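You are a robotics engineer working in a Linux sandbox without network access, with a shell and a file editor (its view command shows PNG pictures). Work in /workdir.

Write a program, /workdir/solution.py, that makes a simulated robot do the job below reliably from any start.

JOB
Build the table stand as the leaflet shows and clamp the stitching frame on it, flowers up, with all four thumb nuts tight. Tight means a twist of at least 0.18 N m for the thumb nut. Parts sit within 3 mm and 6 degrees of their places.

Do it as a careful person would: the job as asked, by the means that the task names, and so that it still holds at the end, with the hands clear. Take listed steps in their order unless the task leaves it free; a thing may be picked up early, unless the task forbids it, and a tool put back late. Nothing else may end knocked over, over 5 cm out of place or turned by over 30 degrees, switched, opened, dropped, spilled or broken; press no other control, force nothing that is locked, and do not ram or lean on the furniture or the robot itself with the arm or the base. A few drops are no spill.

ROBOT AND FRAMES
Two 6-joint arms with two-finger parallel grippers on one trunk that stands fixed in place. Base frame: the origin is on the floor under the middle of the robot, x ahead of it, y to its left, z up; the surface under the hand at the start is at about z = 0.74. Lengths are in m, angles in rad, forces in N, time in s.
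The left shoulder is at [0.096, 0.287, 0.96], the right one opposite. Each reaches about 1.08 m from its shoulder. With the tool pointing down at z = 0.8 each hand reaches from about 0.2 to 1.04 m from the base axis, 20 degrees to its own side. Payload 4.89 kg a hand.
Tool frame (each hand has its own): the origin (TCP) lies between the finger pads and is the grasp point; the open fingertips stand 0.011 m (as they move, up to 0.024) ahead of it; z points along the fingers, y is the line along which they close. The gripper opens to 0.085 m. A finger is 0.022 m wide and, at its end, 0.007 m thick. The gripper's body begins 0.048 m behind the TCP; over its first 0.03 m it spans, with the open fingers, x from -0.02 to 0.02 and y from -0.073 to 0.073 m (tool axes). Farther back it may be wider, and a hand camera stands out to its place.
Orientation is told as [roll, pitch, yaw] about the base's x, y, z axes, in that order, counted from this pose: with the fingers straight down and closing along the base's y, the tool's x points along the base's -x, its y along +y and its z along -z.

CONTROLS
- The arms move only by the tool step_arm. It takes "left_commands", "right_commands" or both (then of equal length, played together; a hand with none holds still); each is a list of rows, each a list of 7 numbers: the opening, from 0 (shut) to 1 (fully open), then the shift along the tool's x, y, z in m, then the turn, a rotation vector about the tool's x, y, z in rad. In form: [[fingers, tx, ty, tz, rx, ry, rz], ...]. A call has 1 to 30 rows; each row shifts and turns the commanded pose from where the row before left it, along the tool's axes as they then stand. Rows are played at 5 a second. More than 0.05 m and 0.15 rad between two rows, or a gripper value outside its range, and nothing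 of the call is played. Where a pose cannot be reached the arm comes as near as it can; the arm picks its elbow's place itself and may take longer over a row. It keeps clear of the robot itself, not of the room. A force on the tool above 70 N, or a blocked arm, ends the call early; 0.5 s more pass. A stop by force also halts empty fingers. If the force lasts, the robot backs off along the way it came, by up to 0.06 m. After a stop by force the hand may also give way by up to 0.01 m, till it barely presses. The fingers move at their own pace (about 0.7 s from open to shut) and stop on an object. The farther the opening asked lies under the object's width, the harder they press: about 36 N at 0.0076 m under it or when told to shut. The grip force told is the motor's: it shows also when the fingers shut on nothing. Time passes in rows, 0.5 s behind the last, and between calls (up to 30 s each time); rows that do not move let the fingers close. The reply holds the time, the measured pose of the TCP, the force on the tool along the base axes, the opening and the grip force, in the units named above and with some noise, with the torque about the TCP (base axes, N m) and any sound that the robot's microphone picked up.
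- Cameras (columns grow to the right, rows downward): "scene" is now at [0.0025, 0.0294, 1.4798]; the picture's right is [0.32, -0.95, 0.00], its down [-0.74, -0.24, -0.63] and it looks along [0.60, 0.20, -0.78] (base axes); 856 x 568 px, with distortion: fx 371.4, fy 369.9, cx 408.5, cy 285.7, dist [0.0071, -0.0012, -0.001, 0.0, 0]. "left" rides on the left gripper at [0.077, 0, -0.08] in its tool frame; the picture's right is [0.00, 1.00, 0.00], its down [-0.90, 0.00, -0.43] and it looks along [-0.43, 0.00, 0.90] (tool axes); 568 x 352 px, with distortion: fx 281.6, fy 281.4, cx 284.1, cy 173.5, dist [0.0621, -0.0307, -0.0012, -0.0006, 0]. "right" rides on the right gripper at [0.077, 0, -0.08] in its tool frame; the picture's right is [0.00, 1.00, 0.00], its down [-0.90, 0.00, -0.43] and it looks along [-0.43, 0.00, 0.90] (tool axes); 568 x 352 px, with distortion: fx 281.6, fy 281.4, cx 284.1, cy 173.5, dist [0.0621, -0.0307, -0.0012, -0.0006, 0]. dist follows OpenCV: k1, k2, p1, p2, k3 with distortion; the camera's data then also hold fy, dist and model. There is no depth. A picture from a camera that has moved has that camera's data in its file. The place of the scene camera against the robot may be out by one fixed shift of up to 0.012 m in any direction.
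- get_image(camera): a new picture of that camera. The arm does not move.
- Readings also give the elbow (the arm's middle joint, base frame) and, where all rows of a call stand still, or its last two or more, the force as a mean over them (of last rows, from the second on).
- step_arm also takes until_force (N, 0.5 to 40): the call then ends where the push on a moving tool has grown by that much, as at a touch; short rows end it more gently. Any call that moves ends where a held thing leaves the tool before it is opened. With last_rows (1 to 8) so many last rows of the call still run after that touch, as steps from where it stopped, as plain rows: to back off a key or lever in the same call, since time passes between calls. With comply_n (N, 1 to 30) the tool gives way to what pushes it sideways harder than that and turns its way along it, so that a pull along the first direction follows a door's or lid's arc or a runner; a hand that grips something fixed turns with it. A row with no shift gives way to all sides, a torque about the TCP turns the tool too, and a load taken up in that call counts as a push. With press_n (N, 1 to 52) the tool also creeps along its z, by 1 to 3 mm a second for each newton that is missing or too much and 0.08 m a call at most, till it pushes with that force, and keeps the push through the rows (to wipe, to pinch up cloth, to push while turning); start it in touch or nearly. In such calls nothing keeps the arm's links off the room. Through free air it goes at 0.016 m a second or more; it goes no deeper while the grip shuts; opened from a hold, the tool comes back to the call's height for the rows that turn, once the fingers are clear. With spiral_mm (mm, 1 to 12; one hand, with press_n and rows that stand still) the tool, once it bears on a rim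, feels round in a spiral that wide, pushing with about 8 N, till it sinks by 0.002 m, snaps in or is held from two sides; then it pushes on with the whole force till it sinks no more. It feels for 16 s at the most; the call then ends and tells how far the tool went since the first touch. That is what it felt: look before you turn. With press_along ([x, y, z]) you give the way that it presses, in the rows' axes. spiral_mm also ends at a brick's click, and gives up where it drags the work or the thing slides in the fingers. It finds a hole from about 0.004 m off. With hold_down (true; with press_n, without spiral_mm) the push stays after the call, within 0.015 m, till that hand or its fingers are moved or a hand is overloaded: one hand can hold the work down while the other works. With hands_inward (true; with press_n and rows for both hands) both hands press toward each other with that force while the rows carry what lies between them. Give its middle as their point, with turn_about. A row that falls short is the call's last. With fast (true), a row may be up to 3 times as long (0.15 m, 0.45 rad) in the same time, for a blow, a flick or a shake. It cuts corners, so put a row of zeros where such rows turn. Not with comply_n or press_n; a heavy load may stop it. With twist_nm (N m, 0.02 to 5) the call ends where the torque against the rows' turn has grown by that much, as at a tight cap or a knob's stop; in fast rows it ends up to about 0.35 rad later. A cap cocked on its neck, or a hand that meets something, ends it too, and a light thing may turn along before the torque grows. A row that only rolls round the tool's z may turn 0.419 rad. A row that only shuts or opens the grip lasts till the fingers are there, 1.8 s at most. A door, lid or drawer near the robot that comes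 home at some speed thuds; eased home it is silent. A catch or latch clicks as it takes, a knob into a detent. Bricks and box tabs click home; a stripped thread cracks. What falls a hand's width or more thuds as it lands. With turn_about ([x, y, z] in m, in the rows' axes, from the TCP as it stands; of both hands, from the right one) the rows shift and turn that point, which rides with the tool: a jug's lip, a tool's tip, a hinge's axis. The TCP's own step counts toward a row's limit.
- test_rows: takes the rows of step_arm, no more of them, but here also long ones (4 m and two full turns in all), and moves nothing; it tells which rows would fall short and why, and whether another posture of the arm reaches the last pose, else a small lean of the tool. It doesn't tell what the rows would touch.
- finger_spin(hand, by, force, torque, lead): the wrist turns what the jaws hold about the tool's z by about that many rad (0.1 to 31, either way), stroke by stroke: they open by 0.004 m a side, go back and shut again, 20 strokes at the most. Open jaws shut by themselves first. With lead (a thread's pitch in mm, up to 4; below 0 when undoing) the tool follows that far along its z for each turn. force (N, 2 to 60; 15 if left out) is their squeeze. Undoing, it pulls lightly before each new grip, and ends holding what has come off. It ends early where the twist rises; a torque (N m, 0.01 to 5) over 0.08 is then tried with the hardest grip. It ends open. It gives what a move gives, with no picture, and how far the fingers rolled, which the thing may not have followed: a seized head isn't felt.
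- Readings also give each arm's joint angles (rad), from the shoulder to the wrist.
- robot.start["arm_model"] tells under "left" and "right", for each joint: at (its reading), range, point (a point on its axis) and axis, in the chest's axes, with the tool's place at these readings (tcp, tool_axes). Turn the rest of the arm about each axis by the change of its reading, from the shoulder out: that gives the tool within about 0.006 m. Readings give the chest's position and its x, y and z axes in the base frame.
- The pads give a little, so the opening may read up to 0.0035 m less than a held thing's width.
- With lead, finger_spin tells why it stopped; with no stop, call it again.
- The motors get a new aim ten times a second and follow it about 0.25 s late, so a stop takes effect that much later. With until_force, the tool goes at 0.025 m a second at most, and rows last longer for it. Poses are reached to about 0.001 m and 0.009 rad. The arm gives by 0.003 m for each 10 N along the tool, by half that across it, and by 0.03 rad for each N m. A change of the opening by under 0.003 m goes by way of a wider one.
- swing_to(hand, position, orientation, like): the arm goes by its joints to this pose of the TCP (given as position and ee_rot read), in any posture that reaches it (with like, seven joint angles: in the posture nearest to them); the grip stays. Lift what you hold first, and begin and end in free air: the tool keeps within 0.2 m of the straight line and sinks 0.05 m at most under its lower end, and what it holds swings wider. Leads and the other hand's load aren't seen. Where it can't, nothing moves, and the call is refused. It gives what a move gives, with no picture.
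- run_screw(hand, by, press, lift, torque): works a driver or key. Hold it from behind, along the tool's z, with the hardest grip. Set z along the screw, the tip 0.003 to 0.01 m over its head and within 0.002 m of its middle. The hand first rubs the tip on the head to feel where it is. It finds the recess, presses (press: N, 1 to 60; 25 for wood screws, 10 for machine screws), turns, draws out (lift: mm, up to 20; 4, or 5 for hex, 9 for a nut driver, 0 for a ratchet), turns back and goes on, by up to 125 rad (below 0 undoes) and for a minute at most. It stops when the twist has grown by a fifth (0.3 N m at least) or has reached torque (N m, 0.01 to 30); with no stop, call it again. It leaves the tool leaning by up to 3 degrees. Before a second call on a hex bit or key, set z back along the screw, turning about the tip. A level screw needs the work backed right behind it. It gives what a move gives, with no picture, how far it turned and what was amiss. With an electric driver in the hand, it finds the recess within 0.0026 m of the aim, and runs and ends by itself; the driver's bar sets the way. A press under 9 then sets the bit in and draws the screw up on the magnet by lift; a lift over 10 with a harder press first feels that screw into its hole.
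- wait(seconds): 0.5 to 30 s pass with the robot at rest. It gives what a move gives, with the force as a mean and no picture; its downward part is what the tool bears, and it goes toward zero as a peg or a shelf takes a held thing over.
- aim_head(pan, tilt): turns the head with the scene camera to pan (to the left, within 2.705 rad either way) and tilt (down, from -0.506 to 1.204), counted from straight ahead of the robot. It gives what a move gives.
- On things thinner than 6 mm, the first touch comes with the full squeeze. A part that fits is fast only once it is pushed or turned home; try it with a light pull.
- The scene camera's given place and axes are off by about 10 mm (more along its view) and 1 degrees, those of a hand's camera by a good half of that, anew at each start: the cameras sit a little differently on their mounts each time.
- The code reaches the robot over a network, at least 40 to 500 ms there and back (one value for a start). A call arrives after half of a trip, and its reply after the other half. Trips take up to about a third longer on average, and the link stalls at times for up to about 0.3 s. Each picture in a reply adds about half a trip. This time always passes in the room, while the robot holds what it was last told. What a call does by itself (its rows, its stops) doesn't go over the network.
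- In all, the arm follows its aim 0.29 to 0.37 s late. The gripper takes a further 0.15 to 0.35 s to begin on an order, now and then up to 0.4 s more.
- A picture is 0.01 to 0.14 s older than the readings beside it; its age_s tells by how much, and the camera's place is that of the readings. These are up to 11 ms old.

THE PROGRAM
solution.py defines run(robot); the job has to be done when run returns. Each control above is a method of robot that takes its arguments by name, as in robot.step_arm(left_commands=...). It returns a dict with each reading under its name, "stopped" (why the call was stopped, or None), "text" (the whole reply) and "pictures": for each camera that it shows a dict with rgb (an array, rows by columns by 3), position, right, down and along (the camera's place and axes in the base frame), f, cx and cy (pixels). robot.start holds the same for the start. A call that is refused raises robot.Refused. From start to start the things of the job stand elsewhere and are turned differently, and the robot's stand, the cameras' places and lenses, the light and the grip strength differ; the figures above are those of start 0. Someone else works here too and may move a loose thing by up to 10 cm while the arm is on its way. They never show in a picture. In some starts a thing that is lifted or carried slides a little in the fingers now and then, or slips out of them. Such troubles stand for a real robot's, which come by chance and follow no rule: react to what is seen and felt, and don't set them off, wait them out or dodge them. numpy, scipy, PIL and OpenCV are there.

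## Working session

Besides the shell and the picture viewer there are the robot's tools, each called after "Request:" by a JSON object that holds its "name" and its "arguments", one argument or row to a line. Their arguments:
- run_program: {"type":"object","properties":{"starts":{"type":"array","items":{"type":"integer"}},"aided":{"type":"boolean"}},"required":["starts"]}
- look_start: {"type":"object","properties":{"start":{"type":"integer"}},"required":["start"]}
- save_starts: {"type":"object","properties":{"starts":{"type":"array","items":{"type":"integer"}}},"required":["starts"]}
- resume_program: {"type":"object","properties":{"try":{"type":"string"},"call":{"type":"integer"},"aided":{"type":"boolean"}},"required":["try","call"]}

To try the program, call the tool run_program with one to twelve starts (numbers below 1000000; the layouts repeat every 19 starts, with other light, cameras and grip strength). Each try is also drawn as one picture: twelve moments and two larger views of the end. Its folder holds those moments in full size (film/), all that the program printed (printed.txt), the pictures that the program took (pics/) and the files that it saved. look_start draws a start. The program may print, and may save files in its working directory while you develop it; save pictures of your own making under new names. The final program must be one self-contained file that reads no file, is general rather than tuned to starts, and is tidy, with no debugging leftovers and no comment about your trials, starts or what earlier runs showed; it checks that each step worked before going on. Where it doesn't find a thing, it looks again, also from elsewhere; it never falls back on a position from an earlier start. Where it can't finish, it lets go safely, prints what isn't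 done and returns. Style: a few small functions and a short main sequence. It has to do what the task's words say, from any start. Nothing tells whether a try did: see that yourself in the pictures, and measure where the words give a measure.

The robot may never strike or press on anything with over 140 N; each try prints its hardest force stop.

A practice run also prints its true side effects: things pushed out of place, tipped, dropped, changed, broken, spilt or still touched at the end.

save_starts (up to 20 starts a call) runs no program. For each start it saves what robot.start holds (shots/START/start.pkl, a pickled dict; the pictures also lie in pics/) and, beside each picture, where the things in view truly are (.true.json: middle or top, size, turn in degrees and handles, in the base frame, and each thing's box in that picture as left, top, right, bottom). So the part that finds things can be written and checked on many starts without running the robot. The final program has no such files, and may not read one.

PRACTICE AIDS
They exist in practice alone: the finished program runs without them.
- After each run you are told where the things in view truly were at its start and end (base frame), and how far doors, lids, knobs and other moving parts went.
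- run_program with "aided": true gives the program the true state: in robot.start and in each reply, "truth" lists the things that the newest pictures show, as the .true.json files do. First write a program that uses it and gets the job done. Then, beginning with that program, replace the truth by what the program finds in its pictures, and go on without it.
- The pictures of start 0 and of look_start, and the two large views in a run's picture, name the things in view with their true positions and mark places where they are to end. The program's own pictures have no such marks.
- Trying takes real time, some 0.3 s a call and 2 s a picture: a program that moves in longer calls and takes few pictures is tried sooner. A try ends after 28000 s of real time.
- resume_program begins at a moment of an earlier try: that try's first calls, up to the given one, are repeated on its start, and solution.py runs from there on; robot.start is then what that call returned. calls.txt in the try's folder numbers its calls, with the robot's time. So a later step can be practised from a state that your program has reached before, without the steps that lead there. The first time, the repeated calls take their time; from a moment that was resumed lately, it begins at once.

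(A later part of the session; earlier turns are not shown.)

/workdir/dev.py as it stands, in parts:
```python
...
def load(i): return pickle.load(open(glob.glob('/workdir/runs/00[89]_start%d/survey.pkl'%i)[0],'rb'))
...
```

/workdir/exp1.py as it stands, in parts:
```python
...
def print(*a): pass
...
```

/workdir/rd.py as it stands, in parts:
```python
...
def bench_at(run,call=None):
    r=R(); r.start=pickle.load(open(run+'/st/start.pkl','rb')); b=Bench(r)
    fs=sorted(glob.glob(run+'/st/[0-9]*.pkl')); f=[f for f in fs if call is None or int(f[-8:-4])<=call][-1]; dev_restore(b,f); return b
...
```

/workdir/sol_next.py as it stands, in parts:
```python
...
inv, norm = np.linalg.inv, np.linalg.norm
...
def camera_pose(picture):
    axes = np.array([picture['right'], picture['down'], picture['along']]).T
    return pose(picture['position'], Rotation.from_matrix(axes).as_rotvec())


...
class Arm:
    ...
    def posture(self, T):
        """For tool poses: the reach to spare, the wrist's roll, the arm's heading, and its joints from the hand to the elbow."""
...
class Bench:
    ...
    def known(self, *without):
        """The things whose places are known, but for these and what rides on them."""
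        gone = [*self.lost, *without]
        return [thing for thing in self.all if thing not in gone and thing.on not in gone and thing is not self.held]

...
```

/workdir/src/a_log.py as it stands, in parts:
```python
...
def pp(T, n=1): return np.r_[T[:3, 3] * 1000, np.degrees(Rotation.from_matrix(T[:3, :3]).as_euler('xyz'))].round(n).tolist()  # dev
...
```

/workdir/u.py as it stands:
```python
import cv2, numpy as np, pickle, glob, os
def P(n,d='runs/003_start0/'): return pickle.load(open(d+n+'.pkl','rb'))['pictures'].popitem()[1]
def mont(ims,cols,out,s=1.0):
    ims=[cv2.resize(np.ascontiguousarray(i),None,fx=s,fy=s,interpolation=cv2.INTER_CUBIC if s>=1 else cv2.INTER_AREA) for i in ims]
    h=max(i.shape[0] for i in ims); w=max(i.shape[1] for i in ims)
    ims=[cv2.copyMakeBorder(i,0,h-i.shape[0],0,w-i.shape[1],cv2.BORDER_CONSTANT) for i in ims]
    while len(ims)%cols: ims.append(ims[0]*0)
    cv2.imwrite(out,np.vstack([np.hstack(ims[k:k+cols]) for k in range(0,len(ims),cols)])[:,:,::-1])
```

```bash
cd /workdir; cat build.py dev.py rd.py sh.py ov.py l2.sh ed.py; cat tab.py; cat t20.py; cat t18.py
```

```text
import glob,sys,re
src=''.join(open(f).read() for f in sorted(glob.glob('/workdir/src/[a-z]_*.py')))
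args=dict(a.split('=',1) for a in sys.argv[1:] if '=' in a)
if 'final' in sys.argv:
    src=''.join(l for l in src.splitlines(True) if not l.rstrip().endswith('# dev') and not l.lstrip().startswith('log('))
else:
    src=src.replace("[], [0, 0], None, None  # dev","[], [0, 0], %r, %r  # dev"%(args.get('stop'),args.get('resume')))
src=src.replace('TRACE, DEV = [], {}','TRACE, DEV = [], '+args.get('dev','{}'))
if 'final' in sys.argv: src=src.replace('dev_offset(measure_seat(bench, view, arm.carried(view.tool), seat))','measure_seat(bench, view, arm.carried(view.tool), seat)').replace('\n        bench.get_to_know()','\n    bench.get_to_know()')
compile(src,'solution.py','exec'); open('/workdir/solution.py','w').write(src); print(len(src.splitlines()),'lines')
import glob,pickle,json,time,sys,os
for f in sorted(glob.glob('/workdir/src/[a-%s]_*.py'%os.environ.get('UPTO','z'))): exec(compile(open(f).read(),f,'exec'))
from u import mont
np.set_printoptions(precision=2,suppress=True,linewidth=200)
def load(i): return pickle.load(open(glob.glob('/workdir/runs/00[89]_start%d/survey.pkl'%i)[0],'rb'))
def truth(i):
    out={}
    for f in glob.glob('/workdir/shots/%d/pics/*.true.json'%i):
        for t in json.load(open(f))['things']: out[t['name'],tuple(t['centre'])]=t
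    return list(out.values())
def draw(v,things,others=()):
    im=cv2.resize(np.clip(v.image,0,255).astype('uint8'),None,fx=2,fy=2,interpolation=cv2.INTER_CUBIC)
    for t in things:
        X=carry(t.T,t.shape.points[v.shown(t,[o for o in others if o is not t])])
        for p in v.project(X)*2+.5: cv2.circle(im,(int(round(p[0])),int(round(p[1]))),1,(255,0,255),-1)
    return im
def crop(v,t,others=(),size=280,pad=12):
    im=draw(v,[t],others); uv=v.project(carry(t.T,t.shape.corners))*2; c=(uv.min(0)+uv.max(0))/2; r=min(np.ptp(uv,axis=0).max()/2+pad*2,600)
    return cv2.warpAffine(im,np.array([[size/2/r,0,size/2-c[0]*size/2/r],[0,size/2/r,size/2-c[1]*size/2/r]]),(size,size),flags=cv2.INTER_LINEAR)
from dev import *
import dev
class R: pass
def bench_at(run,call=None):
    r=R(); r.start=pickle.load(open(run+'/st/start.pkl','rb')); b=Bench(r)
    fs=sorted(glob.glob(run+'/st/[0-9]*.pkl')); f=[f for f in fs if call is None or int(f[-8:-4])<=call][-1]; dev_restore(b,f); return b
def view_of(b,run,n):
    p,w=pickle.load(open(run+'/st/p%03d.pkl'%n,'rb'))
    side=min(b.arms,key=lambda a:abs(a.camera.K[0,0]-p['f'])+abs(a.camera.K[0,2]-p['cx'])+(0 if p.get('name',a.side)==a.side else 9)) if 'side' not in p else b.arms[p['side']!='left']
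    return View(p,side.camera,w)
# sh.py out cols run:n[:cx,cy,r] ... raw crops
import sys,pickle,cv2,numpy as np
from u import mont
ims=[]
for a in sys.argv[3:]:
    f=a.split(':'); p,w=pickle.load(open('runs/%s/st/p%03d.pkl'%(f[0],int(f[1])),'rb')); im=p['rgb']
    if len(f)>2:
        cx,cy,r=map(int,f[2].split(',')); k=200/r
        im=cv2.warpAffine(im,np.array([[k,0,200-cx*k],[0,k,200-cy*k]]),(400,400),flags=cv2.INTER_CUBIC)
    im=np.ascontiguousarray(im); cv2.putText(im,f[0][4:]+':'+f[1],(3,14),0,.5,(255,255,0),1); ims.append(im)
mont(ims,int(sys.argv[2]),'v/%s.png'%sys.argv[1],1)
# overlays from fits.pkl
from t8 import *
def fits(run): return pickle.load(open('runs/%s/st/fits.pkl'%run,'rb'))
_b={}
def bench(run):
    if run not in _b: _b[run]=bench_at('runs/'+run)
    return _b[run]
def V(run,n): return view_of(bench(run),'runs/'+run,n)
if __name__=='__main__':
    ims=[]
    for a in sys.argv[2:]:
        run,n,*w=a.split(':'); v=V(run,int(n)); f=[f for f in fits(run) if f[0]==int(n)][0]
        t=Thing(f[1],f[2+int(w[0] if w else 1)]); im=zoom(v,t,400,int(w[1]) if len(w)>1 else 10); cv2.putText(im,a[4:],(3,14),0,.5,(255,255,0),1); ims.append(im)
    mont(ims,int(sys.argv[1]),'v/s.png',1)
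#!/bin/bash
# l2.sh run pattern nth lines [width]: log from the nth line matching the pattern
grep -v "   mount \|   miss \|   travel \|joints allow\|^  review" runs/$1/log.txt | awk -v p="$2" -v n=$3 '$0~p{c++} c>=n{print}' | sed 's/np.float64//g; s/stopped in row/row/; s/the force on the tool changed by as much as was asked; the commanded/UF/; s/\.0,/,/g; s/\.0\]/]/g' | awk '/^      pic/{printf "<p%s c%s>",$2,$4; next}{print}' | cut -c1-${5:-200} | head -$4
def sub(f,a,b):
    f='/workdir/src/'+f if '/' not in f else f
    s=open(f).read(); assert s.count(a)==1,(f,a,s.count(a)); open(f,'w').write(s.replace(a,b))
def cut(f,a,b,new):
    f='/workdir/src/'+f; s=open(f).read(); i=s.index(a); j=s.index(b,i) if b else len(s); open(f,'w').write(s[:i]+new+s[j:])
import re,sys,glob
pat=sys.argv[1] if 'start' in sys.argv[1] else sys.argv[1]+'_start*'
for d in sorted(glob.glob('runs/'+pat)):
    print('==',d[5:]); out=[]
    for l in open(d+'/log.txt'):
        l=l.replace('np.float64','')
        m=re.match(r'(dish|pincushion|leg|side bar|frame|toe clamp|thumb nut|chart post|card) \[.*?\] (True|False) (\S+) (\w)',l)
        if m: out.append(' | %s%s%s'%(m[1].split()[-1][:4],m[4].upper(),'' if m[2]=='True' else '*')); continue
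        m=re.match(r'  (seen|in hand|placed [a-z ]+?) ([\d.]+) (\[.*?\])',l)
        if m:
            a=eval(m[3]); big=max(map(abs,a[:3]))>1.5 or max(map(abs,a[3:]))>2.5
            if big or float(m[2])<.6: out.append(' %s%.0f'%(m[1][0].upper(),100*float(m[2]))+(str([round(x) for x in a]).replace(' ','') if big else ''))
        elif l.startswith('    peck'): out.append('.')
        elif l.startswith('    spiral'): out.append('@')
        elif l.startswith('    spin'): out.append('o')
        elif l.startswith('  stand'):
            m=re.match(r'\s+stand (\S+) (\d+) (\[.*\])',l); a=eval(m[3])
            if max(map(abs,a[:2]))>.9 or float(m[1])<.5: out.append(' st%.0f'%(100*float(m[1]))+'(%.1f)'%max(map(abs,a[:2])))
        elif l.startswith('SETBACK'): out.append(' !<%s>'%l[8:48].strip())
    print(''.join(out)[:int(sys.argv[2]) if len(sys.argv)>2 else 9999])
# drop planning test: t20.py seed kind layouts...
from t5 import *
rng=np.random.default_rng(int(sys.argv[1])); kinds=sys.argv[2].split(',')
show=lambda m,p:'%s%.1f/%d,%d'%(m.arm.side[0].upper(),m.cost,np.degrees(lean_of(p.T@m.hold)),np.degrees(lean_of(m.goal@m.hold)))
for i in map(int,sys.argv[3:]):
  for kind in kinds:
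    kind=next(k for k in PARTS if kind in k); b=fresh(i); out=[]
    for k,gs in STEPS:
        for g in gs[:len(gs)-(k==kind)]:
            p=next((t for t in b.known() if t.kind==k and t.on is not b.board),None)
            if p: p.move_to(b.board.T@g); p.on=b.board
        if k==kind: break
    p=next((t for t in b.known() if t.kind==kind and t.on is not b.board),None)
    if p is None: continue
    T0=p.T; g=gs[-1]; p.on=None
    for n in range(4):
        for _ in range(500):
            xy=T0[:2,3]+((b.board.T@g)[:2,3]-T0[:2,3])*rng.uniform(0,1)**2+rng.normal(0,.05,2); rest=PARTS[kind].rests[rng.integers(kind=='leg',len(PARTS[kind].rests))]
            onb=b.board.gap_from(np.array([[*xy,.75]]),.01)<0
            p.move_to(pose((*xy,0),UP*rng.uniform(0,7))@resting(kind,rest,b.board.T[2,3]+.022*onb))
            if xy[0]>.34 and all(p.gap_to(t)>(.003 if t is not b.board or not onb else -.001) for t in b.known(p)): break
        t0=time.time(); line=[]; at=pp(p.T,0)
        for _ in range(4):
            try: p,m,direct=choose(b,kind,g)
            except Setback: line.append('NONE%s gap%d'%([int(x) for x in pp(p.T,0)],1000*min(p.gap_to(t) for t in b.known(p) if not(onb and t is b.board)))); break
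            line.append(show(m,p)); p.move_to(m.goal)
            if direct: break
        out.append('r%d%s:'%(max(rest,key=abs),'b'*int(onb))+'>'.join(line)+('(%ds)'%(time.time()-t0) if time.time()-t0>15 else ''))
    print(i,kind[-5:],*out,flush=True)
# smoke test: kinematic mock robot, pictures replayed at random (scores forced)
from t5 import *
import dev
dev.LOG.append(open('v/mock.txt','w')); dev.dev_save=lambda *a:0; dev.dev_fit=lambda *a:0; dev.dev_view=lambda *a:0; dev.dev_restore=lambda b:True
i=int(sys.argv[1]); b=fresh(i); o,s=load(i); rng=np.random.default_rng(0)
class Mock:
    Refused=KeyError; n=0
    def __init__(m): m.T={a.side:a.tool.copy() for a in b.arms}; m.w={'left':.085,'right':.085}
    def rep(m,stopped=None):
        r={'stopped':stopped,'time_s':0,'text':''}
        for a in b.arms:
            T=m.T[a.side]; r.update({a.side+'_position':T[:3,3]+a.bias,a.side+'_ee_rot':Rotation.from_matrix((T@inv(DOWN))[:3,:3]).as_euler('xyz'),a.side+'_force':[0,0,rng.choice([0,6.])],a.side+'_ft_torque':[0,0,0.],a.side+'_gripper_width':m.w[a.side]})
        return r
    def step_arm(m,**k):
        side='left' if 'left_commands' in k else 'right'
        for r in k[side+'_commands']:
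            assert norm(r[1:4])<.05 and norm(r[4:])<.15 and 0<=r[0]<=1,r
            m.T[side]=m.T[side]@pose(r[1:4],r[4:]); m.w[side]=max(r[0]*.085,0 if r[0] else G[0])
        return m.rep()
    def wait(m,**k): return m.rep()
    def finger_spin(m,hand,**k): m.n+=1; m.w[hand]=.038; return m.rep('torque asked for' if m.n%3==0 else None)
    def get_image(m,camera):
        p=dict(next(p for t,side,p,_ in o if side==camera)); C=m.T[camera]@MOUNT
        p.update(position=C[:3,3],right=C[:3,0],down=C[:3,1],along=C[:3,2]); return {'pictures':{camera:p}}
m=Mock(); G=[0]
for a in b.arms: a.robot=m
g0=dev.grip
def g(part,move): G[0]=move.width; g0(part,move)
dev.grip=g
l0=dev.likeness; dev.likeness=lambda *a:(l0(*a),.1 if rng.random()<float(sys.argv[2]) else .8)[1]
f0=dev.fit
def f(t,*a,**k): T=t.T; f0(t,*a,**k); t.move_to(T); return t
dev.fit=f
dev.DEV['retorque']=1
left=[kind for kind,places in STEPS for _ in places]; t0=time.time()
try: build(b,left); left=inspect(b)
except Setback as e: print('stop',e)
withdraw(b); print(left,time.time()-t0)
```

```bash
cd /workdir; export OMP_NUM_THREADS=1 OPENBLAS_NUM_THREADS=1; cp -r src src_023; python sh.py out 3 023_start102:57 023_start102:58 023_start102:59 023_start102:60 023_start106:45 023_start106:46 023_start106:47 023_start106:48 023_start105:110; ./l2.sh 023_start102 'SETBACK' 1 40 220
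```

```text
SETBACK dev drop
<p25 c70><p26 c72><p27 c74><p28 c76>  search pincushion 2 [(0.78, [898, -1, 784, 180, 0, -2])]
pincushion [55, -112, 9, 0, 0, 0] False 1.36 right [897.6, -0.8, 783.5, 180, 0, -2.4] [-13.8, -0, 1.5, -35, 0, -90] 0.058 [875.8, -42.3, 759.2, 90, 0, 180]
<p29 c78>  seen 0.65 [0.3, 0.3, 0, 0, 0, -0]
  gripped 39.4 of 40.0 [ 0.9  0.5 -0.2] 214.2 43.1
<p30 c84>  in hand 0.64 [0.5, 0.1, 0, 0, -3.2, -0] of 0.52 0.54 0.64
  tip 0.51 58 [0.06 0.02 0.32]
    peck 0 [0.36, 0.47, 6.68, -0.24, -0.07, 0.27] F [-0.4  0.   0.3] M [-0.01 -0.06 -0.01] 227.5
   TEXT step_arm ['the right forearm leant on something, up to 14 N']
    lower [1.3, 1.22, 2.48, -0.24, -0.42, 0.08] [-0.1  0.9  0.7] [ 0.   -0.01 -0.03] 229.3 False
   TEXT step_arm ['the right forearm leant on something, up to 14 N']
    lower [1.3, 1.22, 2.48, -0.24, -0.42, 0.08] [ 0.3 -0.2 -1.1] [-0.03 -0.02 -0.02] 230.6 False
   TEXT step_arm ['the right forearm leant on something, up to 38 N']
    borne False 1.8772909405633253
   TEXT step_arm ['the right forearm leant on something, up to 38 N']
<p31 c91>  in hand 0.6 [0, -0, 0, 0, -1.8, -0] of 0.49 0.52 0.6
  tip 0.51 58 [0.07 0.01 0.39]
    peck 0 [0.74, 0.58, 6.99, -0.27, -0.18, 0.14] F [ 0.4  0.4 -0.5] M [ 0.05 -0.05  0.  ] 238.5
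   TEXT step_arm ['the right forearm leant on something, up to 6 N']
    lower [1.29, 0.52, 0.89, -0.16, -0.28, 0.05] [-0.5  0.1  2.2] [0.04 0.02 0.01] 240.2 False
   TEXT step_arm ['the right forearm leant on something, up to 32 N']
    borne False 1.185107131216112
   TEXT step_arm ['the right forearm leant on something, up to 32 N']
<p32 c97>  in hand 0.59 [-0, -0, 0, 0, -1.7, -0] of 0.48 0.52 0.59
  tip 0.52 58 [0.07 0.01 0.38]
    peck 0 [0.5, -0.41, 6.55, 0.12, -0.1, -0.02] F [ 0.6 -0.2  0.3] M [-0.02  0.   -0.05] 248.1
   TEXT step_arm ['the right forearm leant on something, up to 10 N']
    lower [0.92, 0.32, 0.75, 0.12, -0.32, -0.07] [ 0.4 -0.1 -0.4] [ 0.02 -0.02  0.02] 249.8 False
   TEXT step_arm ['the right forearm leant on something, up to 41 N']
    borne False 1.946229146463807
   TEXT step_arm ['the right forearm leant on something, up to 41 N']
   TEXT step_arm ['the right forearm leant on something, up to 36 N']
pincushion [55, -112, 9, 0, 0, 0] False 1.33 left [875.8, -42.3, 759.2, 90, 0, 180] [22.8, 0, 26.7, -108, -0, 90] 0.058 [875.8, -4.3, 742.9, 45.4, 0, 0]
<p33 c106>  seen 0.44 [-1.7, 0, 0.3, 0, -6.4, -0]
<p34 c108>  seen 0.5 [-2.9, -0, 0.1, 0, 6.3, 0]
  gripped 39.4 of 40.0 [1.  0.5 0.4] 292.7 42.7
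<p35 c114>  in hand 0.68 [-1.1, 0.1, -0.3, -0, 2, -0] of 0.51 0.51 0.68
  tip 0.63 58 [ 0.01  0.02 -0.01]
    peck 0 [0, 0.13, 7.61, -0.2, -0.04, 0.03] F [-0.9 -0.4  0.5] M [0.07 0.02 0.03] 306.1
    lower [0.27, -0.08, 0.21, -0.2, -0.14, 0.08] [-0.8  0.   4.1] [ 0.    0.04 -0.01] 307.9 False
```

View /workdir/v/out.png

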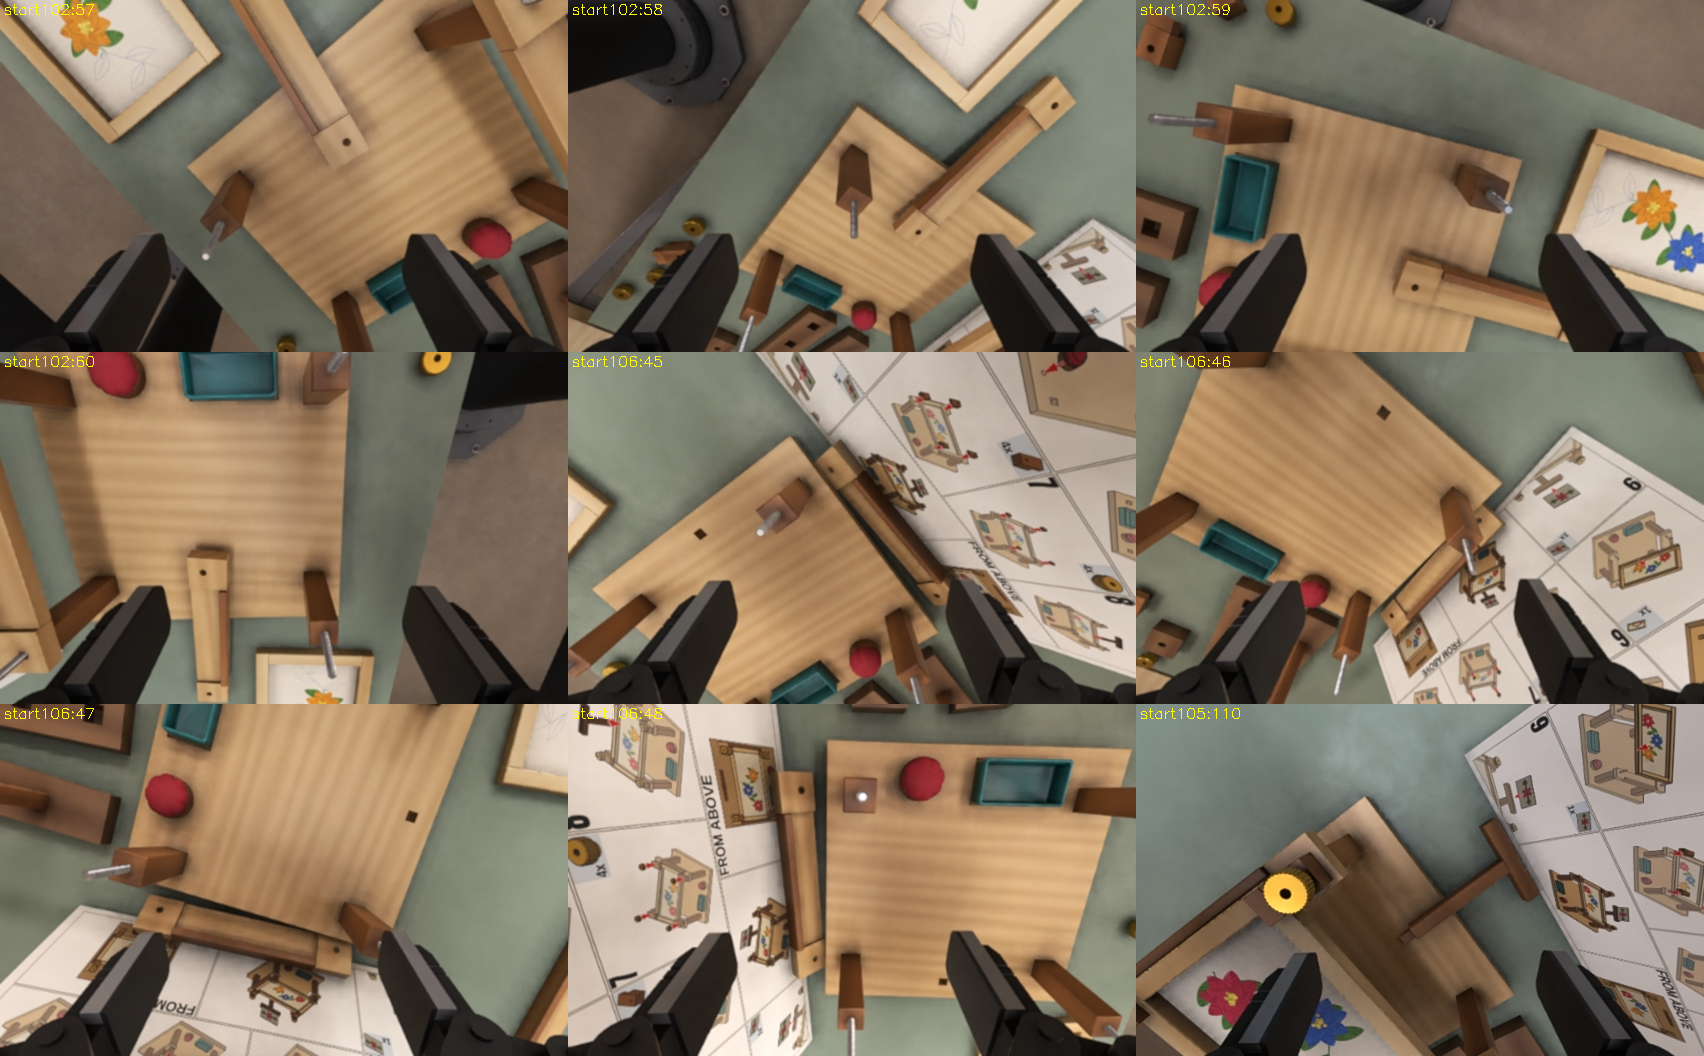

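```bash
cd /workdir; grep -c "leant on" runs/0{18,19,20,21,22,23}_start*/log.txt | grep -v ":0"; grep -h "TEXT" runs/0{18,19,20,21,22,23}_start*/log.txt | sed 's/[0-9.]\+/N/g' | sort | uniq -c | sort -rn | head -20; cat t5.py; cat t8.py
```

```text
runs/023_start102/log.txt:11
     29    TEXT step_arm ['left hand out of reach, approached as far as the arm can: row N (row N: joint N at its end (N is at the shoulder); short by N m and N rad)']
     11    TEXT step_arm ['the right forearm leant on something, up to N N']
      9    TEXT step_arm ['heard: thud']
      1    TEXT step_arm ['right hand out of reach, approached as far as the arm can: row N (row N: joint N at its end (N is at the shoulder); short by N m and N rad)']
from dev import *
class R: pass
def sim(b,only=None):
    line=[]
    show=lambda m,p:'%s%.1f%s'%(m.arm.side[0].upper(),m.cost,'' if max(lean_of(p.T@m.hold),lean_of(m.goal@m.hold))<.1 else '/%d,%d'%(np.degrees(lean_of(p.T@m.hold)),np.degrees(lean_of(m.goal@m.hold))))
    for kind,gs in STEPS:
        line.append(kind.split()[-1][:4])
        for g in sorted(gs,key=lambda T:-norm((b.board.T@T)[:3,3]-b.arms[0].foot)):
            if b.mounted(kind,g): continue
            for _ in range(3):
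                try: p,m,direct=choose(b,kind,g)
                except Setback: line.append('NONE'); break
                if m.cost>.7 or not direct or _: line.append(show(m,p) if direct else 'via(%s %d)'%(show(m,p),np.degrees(np.arccos(np.clip(m.goal[2,2],-1,1)))))
                p.move_to(m.goal); p.on=b.board if direct else None
                if direct: break
    return line
def fresh(i):
    o,s=load(i); r=R(); r.start=s; b=Bench(r); dev_restore(b,'v/bench%d.pkl'%i)
    b.spots+=[t.middle[:2] for t in b.known() if t.kind in PARTS and not t.on]; return b
if __name__=='__main__':
  for i in map(int,sys.argv[1:]):
    t0=time.time(); print(i,' '.join(sim(fresh(i))),'t',round(time.time()-t0),flush=True)
from rd import *
def zoom(v,t,size=440,pad=10):
    uv=v.project(t.skin); c=(uv.min(0)+uv.max(0))/2; r=np.ptp(uv,axis=0).max()/2+pad; k=size/2/r
    im=cv2.warpAffine(np.clip(v.image,0,255).astype('uint8'),np.array([[k,0,size/2-c[0]*k],[0,k,size/2-c[1]*k]]),(size,size),flags=cv2.INTER_CUBIC)
    for p in (v.project(carry(t.T,t.shape.points[v.shown(t,[])]))-c)*k+size/2: cv2.circle(im,(int(round(p[0])),int(round(p[1]))),1,(0,255,255),-1)
    return im
if __name__=='__main__':
  ims=[]
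  for s,n,kind,call,hold in ((0,24,'pincushion',56,None),(0,25,'pincushion',56,(0,0,41.1,180,0,-90)),(8,25,'pincushion',57,(0,0,41.1,180,0,-30)),(0,21,'dish',42,None),(0,22,'dish',42,(0,0,33.4,180,0,0)),(13,27,'leg',71,None),(13,28,'leg',71,(0,0,107.1,180,0,0)),(13,32,'leg',71,(0,0,107.1,180,0,0)),(13,37,'leg',120,None)):
    run='runs/011_start%d'%s; b=bench_at(run,call); v=view_of(b,run,n)
    if hold: t=Thing(kind,v.tool@pose(np.array(hold[:3])/1e3,Rotation.from_euler('xyz',hold[3:],degrees=True).as_rotvec()))
    else: t=min((t for t in b.known() if t.kind==kind),key=lambda t:norm(t.middle-v.tool[:3,3]))
    fit(t,[v],(.003,.003,0,0,0,.02),(),(8,6,4,3,2,2)); print(kind,likeness(t,[v])); ims.append(zoom(v,t))
  mont(ims,3,'v/s.png',1)grep: runs/019_start*/log.txt: No such file or directory
grep: runs/021_start*/log.txt: No such file or directory
grep: runs/019_start*/log.txt: No such file or directory
grep: runs/021_start*/log.txt: No such file or directory
```

```bash
cd /workdir; export OMP_NUM_THREADS=1 OPENBLAS_NUM_THREADS=1; cat > t24.py <<'E'
from rd import *
run='runs/023_start102'; b=bench_at(run,60)
tr=pickle.load(open(run+'/st/trace.pkl','rb'))
for side,t,poses,opt,tool,F,st in tr:
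    if 226<t<232:
        a=b.arms[side!='left']; sp,roll,head,J=a.posture(tool); print(t,side,pp(tool),sp,roll,'\n',J)
print(pickle.load(open(run+'/st/start.pkl','rb'))['arm_model']['right'])
for t in b.known(): print(t.kind,pp(t.T,0))
E
python t24.py; ls runs/023_start102 runs/023_start102/film; head -c 1500 runs/023_start102/printed.txt
```

```text
227.5 right [876.0, -36.9, 777.7, -179.5, -56.6, 90.3] 0.04972269832950338 -1.6501891064856478 
 [[ 0.88 -0.18  0.87]
 [ 0.88 -0.26  0.92]
 [ 0.76 -0.25  0.9 ]
 [ 0.79 -0.38  0.9 ]
 [ 0.46 -0.4   1.11]]
229.3 right [876.9, -36.1, 773.5, 179.9, -56.6, 90.7] 0.049817910308200763 -1.6576919402689951 
 [[ 0.88 -0.18  0.87]
 [ 0.88 -0.25  0.92]
 [ 0.76 -0.25  0.9 ]
 [ 0.79 -0.38  0.9 ]
 [ 0.46 -0.4   1.11]]
230.6 right [876.9, -36.1, 773.5, 179.9, -56.6, 90.7] 0.049817910308200763 -1.6576919402689951 
 [[ 0.88 -0.18  0.87]
 [ 0.88 -0.25  0.92]
 [ 0.76 -0.25  0.9 ]
 [ 0.79 -0.38  0.9 ]
 [ 0.46 -0.4   1.11]]
{'at': [0.22742, 0.12706, 0.0, 1.8312, 1.95826, 1.5708, 0.22742], 'range': [[-2.96706, 2.96706], [-1.65806, 1.95477], [0.0, 0.0], [0.03491, 2.86234], [-1.15192, 4.76475], [-2.96706, 2.96706], [-3.05433, 3.05433]], 'point': [[0.06, -0.42, 0.0], [0.0289, -0.2856, 0.0], [0.0289, -0.2856, 0.0], [0.1109, -0.401, 0.4216], [0.4645, -0.3192, 0.2735], [0.4358, -0.1955, 0.2735], [0.5332, -0.1729, 0.1735]], 'axis': [[0.0, 0.0, 1.0], [-0.2255, 0.9742, 0.0], [0.0, 0.0, 0.0], [-0.2255, 0.9742, 0.0], [0.2255, -0.9742, 0.0], [-0.9742, -0.2255, 0.0], [0.0, 0.0001, -1.0]], 'slides': [False, False, False, False, False, False, False], 'tcp': [0.5332, -0.1729, 0.0314], 'tool_axes': [[-1.0, 0.0, 0.0], [0.0, 1.0, 0.0001], [0.0, 0.0001, -1.0]]}
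board [618.0, 253.0, 739.0, 0.0, 0.0, 6.0]
leaflet [973.0, 290.0, 739.0, 0.0, 0.0, -79.0]
leg rack [657.0, -48.0, 739.0, 0.0, 0.0, 90.0]
leg [657.0, -148.0, 744.0, 0.0, 0.0, 90.0]
leg [657.0, -81.0, 744.0, 0.0, 0.0, 90.0]
leg [657.0, -15.0, 744.0, 0.0, 0.0, 90.0]
leg [657.0, 52.0, 744.0, 0.0, 0.0, 90.0]
post rack [738.0, -59.0, 739.0, 0.0, 0.0, -93.0]
chart post [741.0, 7.0, 744.0, 0.0, 0.0, -93.0]
card [734.0, -128.0, 747.0, 0.0, 0.0, -93.0]
frame [473.0, 579.0, 739.0, 0.0, 0.0, -87.0]
side bar [609.0, 577.0, 739.0, 0.0, 0.0, 171.0]
side bar [728.0, 583.0, 739.0, 0.0, 0.0, 178.0]
dish [589.0, 138.0, 755.0, 0.0, 0.0, 6.0]
pincushion [876.0, -20.0, 739.0, 0.0, 0.0, 6.0]
holder [566.0, -111.0, 739.0, 0.0, 0.0, -90.0]
toe clamp [408.0, 51.0, 739.0, 0.0, 0.0, -45.0]
toe clamp [473.0, 13.0, 739.0, 0.0, 0.0, -96.0]
toe clamp [528.0, -176.0, 739.0, 0.0, 0.0, 103.0]
toe clamp [483.0, -44.0, 739.0, 0.0, 0.0, -61.0]
thumb nut [407.0, 112.0, 739.0, 0.0, 0.0, 4.0]
thumb nut [444.0, -112.0, 739.0, 0.0, 0.0, -7.0]
thumb nut [386.0, -81.0, 739.0, 0.0, 0.0, -3.0]
thumb nut [410.0, -13.0, 739.0, 0.0, 0.0, -7.0]
runs/023_start102:
calls.txt
film
film.png
log.txt
pics
printed.txt
solution.py
st

runs/023_start102/film:
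00_0s.png
01_30s.png
02_59s.png
03_120s.png
04_164s.png
05_235s.png
06_311s.png
07_389s.png
08_486s.png
09_650s.png
10_832s.png
11_1024s.png
stopped: no side bar can be taken
not done: side bar, frame, toe clamp, toe clamp, toe clamp, toe clamp, thumb nut, thumb nut, thumb nut, thumb nut, chart post, card
```

View /workdir/runs/023_start102/film/05_235s.png

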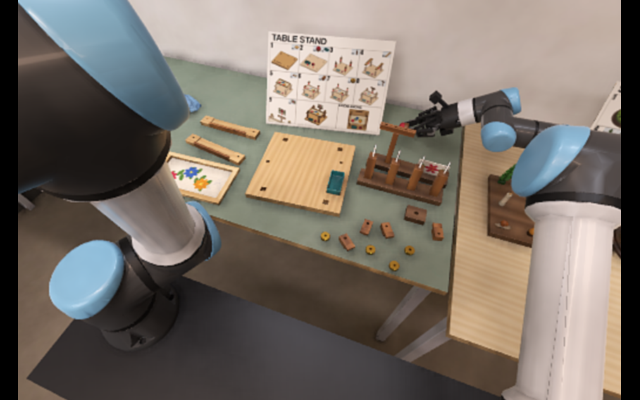

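```bash
cd /workdir; export OMP_NUM_THREADS=1 OPENBLAS_NUM_THREADS=1; python sh.py out 3 023_start102:11 023_start102:12 023_start102:13 023_start102:14 023_start102:15 023_start102:16; cat u.py; grep -l "out of reach" runs/02*/log.txt; grep -h -B3 -A2 "out of reach" runs/023*/log.txt | cut -c1-250 | head -30
```

```text
import cv2, numpy as np, pickle, glob, os
def P(n,d='runs/003_start0/'): return pickle.load(open(d+n+'.pkl','rb'))['pictures'].popitem()[1]
def mont(ims,cols,out,s=1.0):
    ims=[cv2.resize(np.ascontiguousarray(i),None,fx=s,fy=s,interpolation=cv2.INTER_CUBIC if s>=1 else cv2.INTER_AREA) for i in ims]
    h=max(i.shape[0] for i in ims); w=max(i.shape[1] for i in ims)
    ims=[cv2.copyMakeBorder(i,0,h-i.shape[0],0,w-i.shape[1],cv2.BORDER_CONSTANT) for i in ims]
    while len(ims)%cols: ims.append(ims[0]*0)
    cv2.imwrite(out,np.vstack([np.hstack(ims[k:k+cols]) for k in range(0,len(ims),cols)])[:,:,::-1])
runs/020_start2/log.txt
runs/020_start39/log.txt
runs/020_start48/log.txt
runs/020_start51/log.txt
runs/020_start52/log.txt
```

View /workdir/v/out.png

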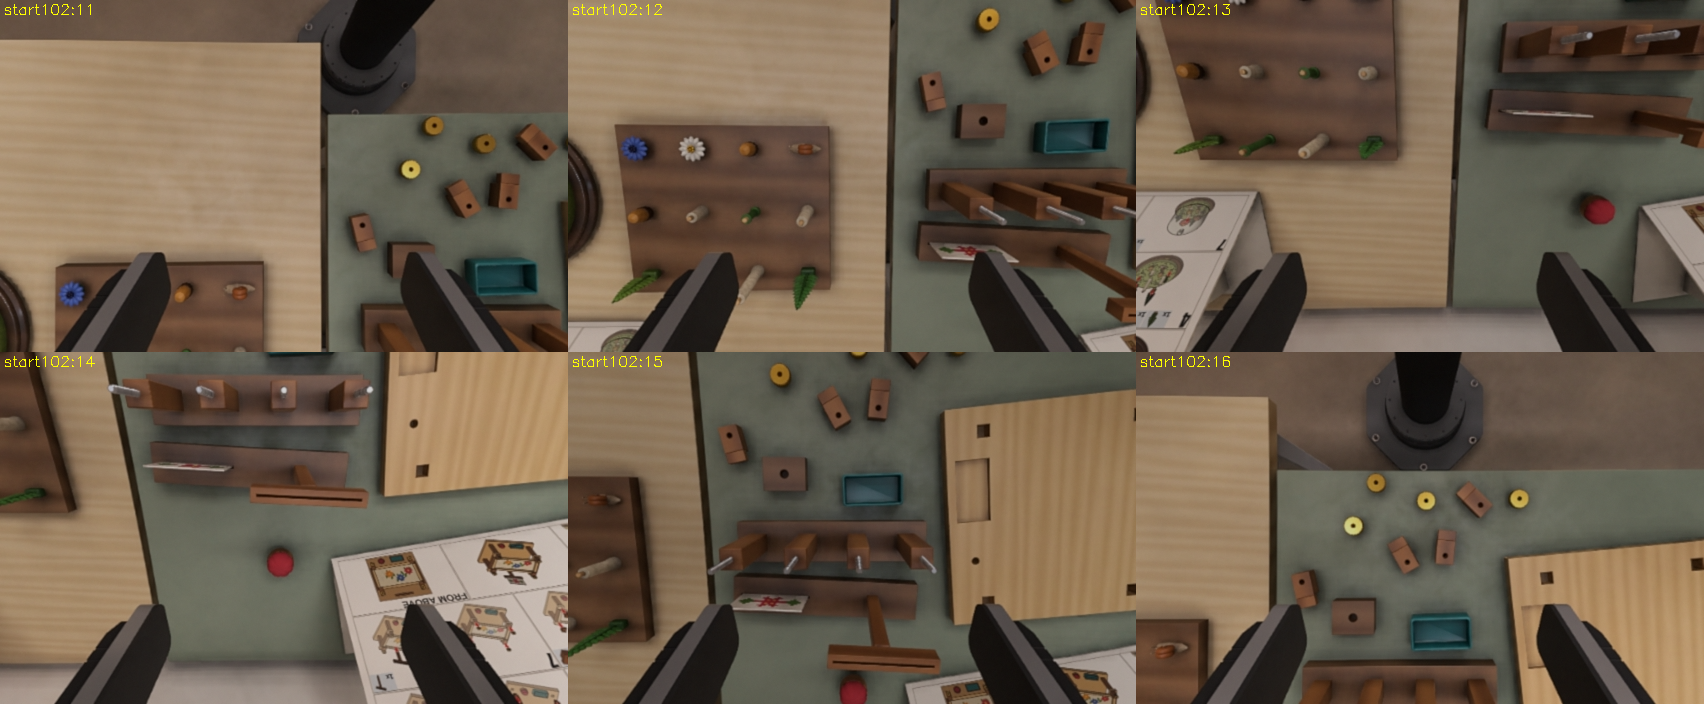

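```bash
cd /workdir; export OMP_NUM_THREADS=1 OPENBLAS_NUM_THREADS=1; cat > t25.py <<'E'
from dev import *
ims=[]
for i in range(19):
    o,s=load(i)
    cell=.004; low=np.array([.2,-.95]); size=(250,500)
    acc=np.zeros((*size,3),np.float32); wt=np.zeros(size,np.float32)
    ps=[p for tag,side,p,_ in o]+[s['pictures']['scene']]
    X=np.stack(np.meshgrid(np.arange(size[0])*cell+low[0],np.arange(size[1])*cell+low[1],indexing='ij'),-1); X=np.concatenate([X,np.full((*size,1),.74)],-1)
    for k,p in enumerate(ps):
        T=camera_pose(p); L=(X-T[:3,3])@T[:3,:3]; z=np.maximum(L[...,2],1e-3)
        u=(L[...,0]/z*p['f']+p['cx']).astype('f4'); v=(L[...,1]/z*p['fy']+p['cy']).astype('f4')
        H,W=p['rgb'].shape[:2]; ok=(u>0)&(u<W)&(v>0)&(v<(H*.62 if k<len(ps)-1 else H))
        w=ok*(1/(1e-3+norm((X-T[:3,3])[...,:2],axis=-1)/T[2,3]))*(1 if k<len(ps)-1 else .01)
        im=cv2.remap(p['rgb'],u,v,cv2.INTER_LINEAR); m=w>wt; acc[m]=im[m]; wt[m]=w[m]
    im=np.ascontiguousarray(acc[::-1,::-1].astype('uint8'))
    for y in (-.6,-.4,-.2,0,.4,.8): c=int(size[1]-1-(y-low[1])/cell); cv2.line(im,(c,0),(c,8),(255,255,0),1); cv2.putText(im,'%.1f'%y,(c-10,20),0,.35,(255,255,0),1)
    for x in (.4,.6,.8,1.): r=int(size[0]-1-(x-low[0])/cell); cv2.putText(im,'%.1f-'%x,(0,r+3),0,.35,(255,255,0),1)
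    cv2.putText(im,str(i),(470,240),0,.5,(0,255,255),1); ims.append(im)
mont(ims,4,'v/out.png',1)
E
python t25.py; python - <<'E'
import json,glob
names={}
for i in range(19):
    for f in glob.glob('/workdir/shots/%d/pics/*.true.json'%i):
        for t in json.load(open(f))['things']: names.setdefault(t['name'],[]).append((i,t['centre']))
for k,v in names.items(): print(k,len(v),v[0])
E
```

```text
stand board 57 (0, [0.631, 0.26, 0.751])
stand leg 228 (0, [0.7, 0.043, 0.819])
toe clamp 228 (0, [0.435, 0.227, 0.75])
side bar 114 (0, [0.717, 0.621, 0.75])
stitching frame 57 (0, [0.518, 0.57, 0.747])
needle dish 57 (0, [0.53, -0.08, 0.752])
pincushion 57 (0, [0.834, 0.148, 0.762])
chart post 57 (0, [0.781, 0.015, 0.823])
stitch chart card 57 (0, [0.779, -0.12, 0.78])
```

View /workdir/v/out.png

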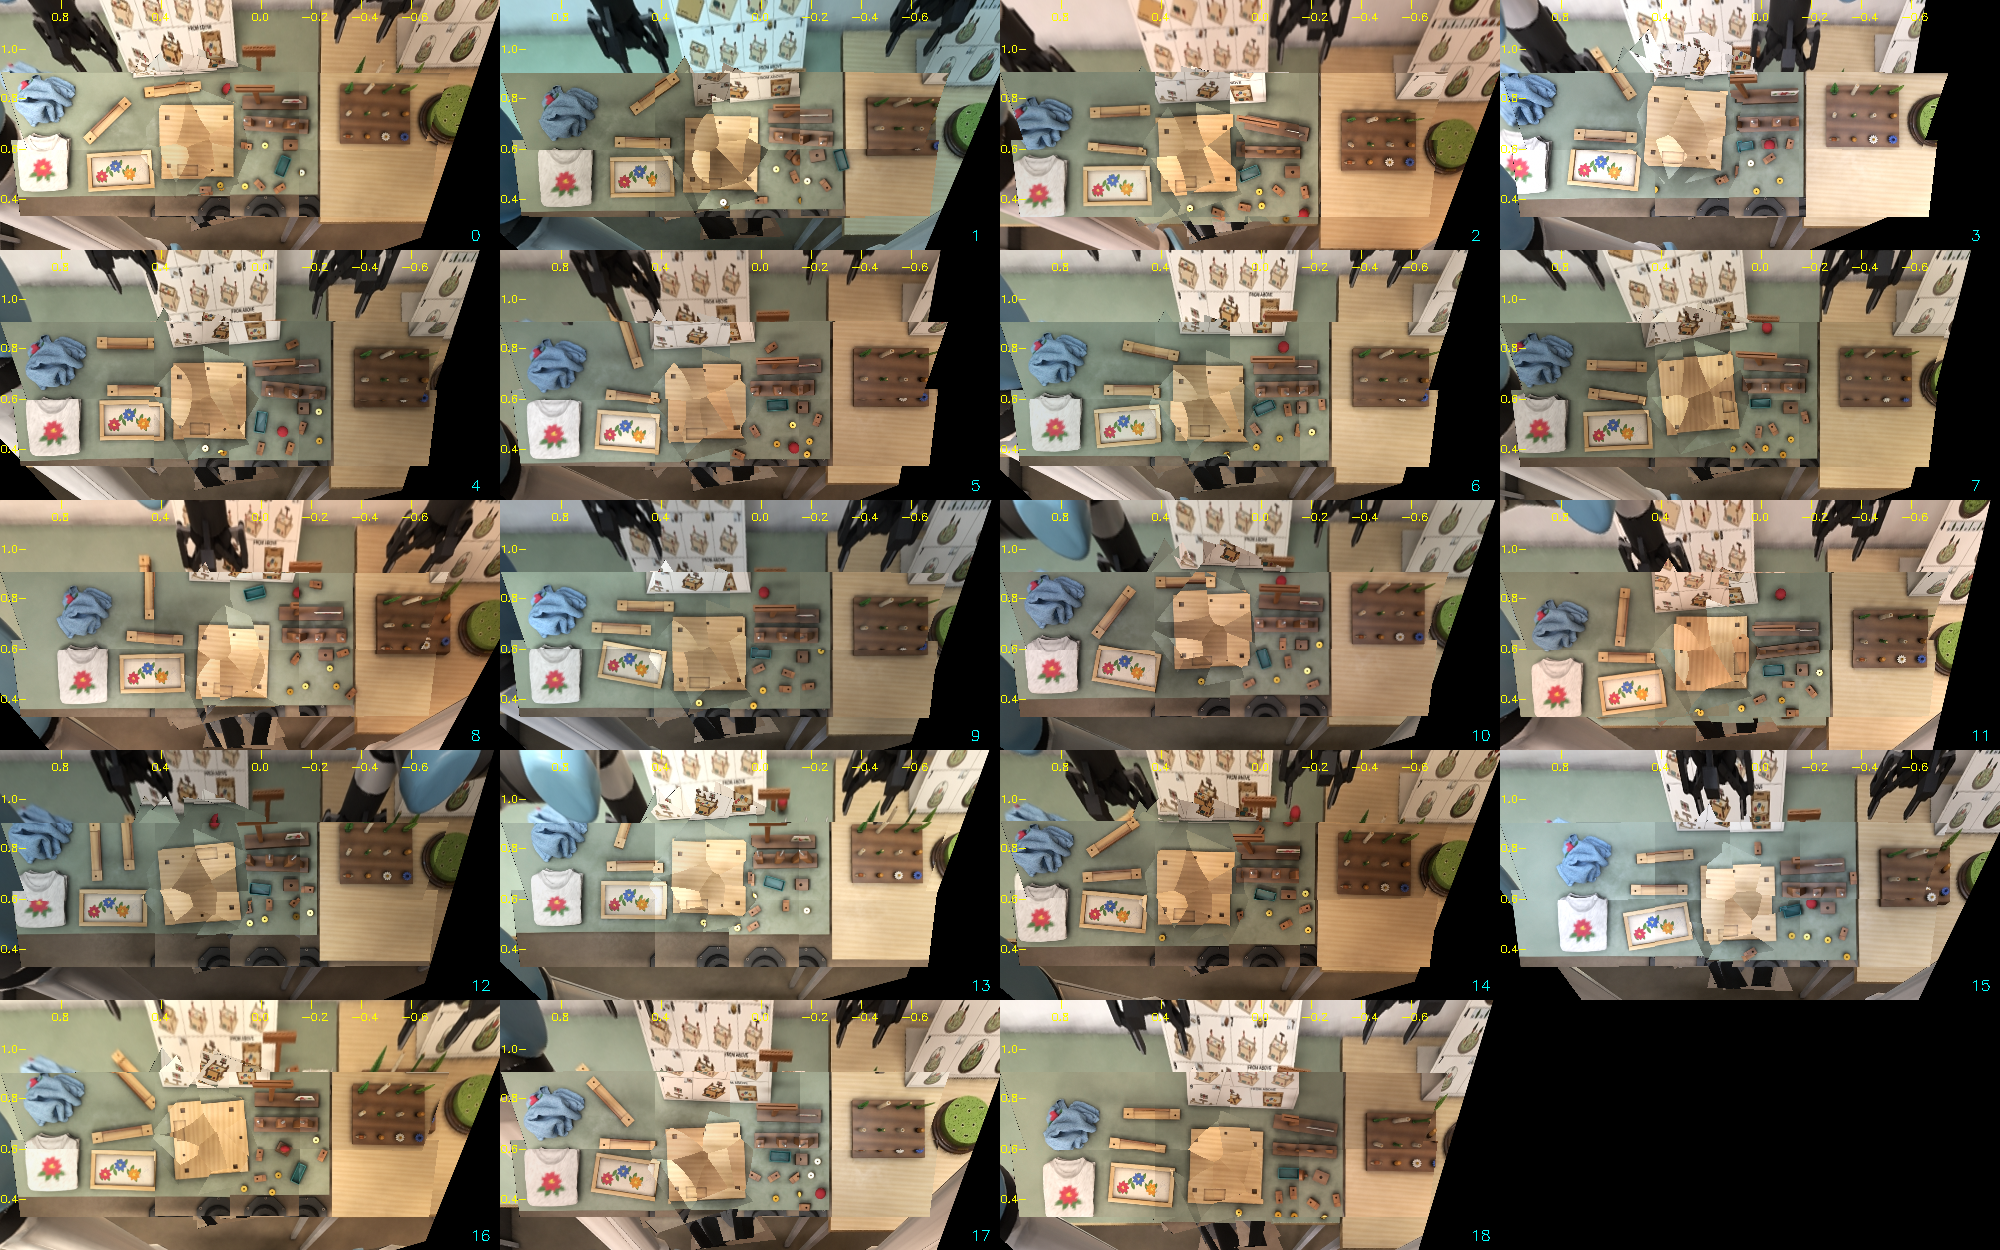

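```bash
cd /workdir; export OMP_NUM_THREADS=1 OPENBLAS_NUM_THREADS=1; python sh.py out 3 023_start101:71 023_start101:72 023_start101:73 023_start107:28 023_start107:29 023_start107:31 023_start108:51 023_start108:52 023_start108:54; for f in runs/0{13,14,15,16,17,18,20,22,23}_start*/log.txt; do grep -A12 "SETBACK the .* slipped" $f | grep -E "SETBACK the .* slipped|search|recall" | sed "s|^|$(basename $(dirname $f)) |; s/np.float64//g; s/\.0,/,/g" | cut -c1-170; done 2>/dev/null | head -60; tail -32 runs/023_start52/log.txt | grep -v "mount\|miss\|travel" | cut -c1-150
```

```text
013_start16 SETBACK the side bar slipped out
013_start2 SETBACK the side bar slipped out
013_start25 SETBACK the leg slipped out
018_start50 SETBACK the side bar slipped out
018_start50 SETBACK the side bar slipped out
020_start2 SETBACK the thumb nut slipped out
022_start48 SETBACK the leg slipped out
022_start48 SETBACK the side bar slipped out
023_start100 SETBACK the leg slipped out
023_start102 SETBACK the side bar slipped out
023_start105 SETBACK the frame slipped out
023_start106 SETBACK the leg slipped out
023_start2 SETBACK the thumb nut slipped out
      pic 95 call 508
      pic 96 call 510
      pic 97 call 512
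  placed leg 0.71 [-1.2, -0.4, 0.0, 0.0, 0.0, -6.0] of 0.71 0.71
  placed leg 0.87 [-0.2, -0.8, 0.0, 0.0, 0.0, -1.2] of 0.87 0.88
  placed leg 0.85 [-0.8, -0.3, 0.0, 0.0, 0.0, -0.2] of 0.85 0.85
  placed chart post 0.8 [0.2, 0.1, 0.0, 0.0, 0.0, 0.2] of 0.8 0.8
  placed card 0.76 [-0.8, 0.1, 0.0, 0.0, 0.0, 0.0] of 0.76 0.78
  placed frame 0.78 [0.6, 0.3, 0.0, 0.0, 0.0, 0.0] of 0.78 0.78
  placed side bar 0.8 [-0.9, -0.4, 0.0, 0.0, 0.0, -0.0] of 0.8 0.85
  placed side bar 0.83 [0.7, -0.2, 0.0, 0.0, 0.0, 0.1] of 0.83 0.77
  placed dish 0.61 [0.2, 1.3, 0.0, 0.0, 0.0, 0.7] of 0.61 0.58
  placed pincushion 0.84 [0.4, -0.5, 0.0, 0.0, 0.0, -0.0] of 0.84 0.85
  placed toe clamp 0.5 [1.0, 0.3, 0.0, 0.0, 0.0, 4.5] of 0.5 0.51
  placed toe clamp 0.6 [-1.3, -0.1, 0.0, 0.0, 0.0, 0.5] of 0.6 0.59
  placed toe clamp 0.79 [0.1, -0.2, -0.3, -0.6, -0.3, 0.7] of 0.56 0.79
  placed toe clamp 0.5 [0.2, -1.2, 0.0, 0.0, 0.0, -0.6] of 0.5 0.59
  placed thumb nut 0.79 [-0.6, -0.0, 0.0, 0.0, 0.0, 0.0] of 0.79 0.79
  placed thumb nut 0.74 [0.0, 1.1, 0.0, 0.0, 0.0, 0.0] of 0.74 0.75
  placed thumb nut 0.68 [-0.4, -0.9, 0.0, 0.0, 0.0, 0.0] of 0.68 0.67
  placed thumb nut 0.71 [0.0, 0.2, 0.0, 0.0, 0.0, -0.0] of 0.71 0.76
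```

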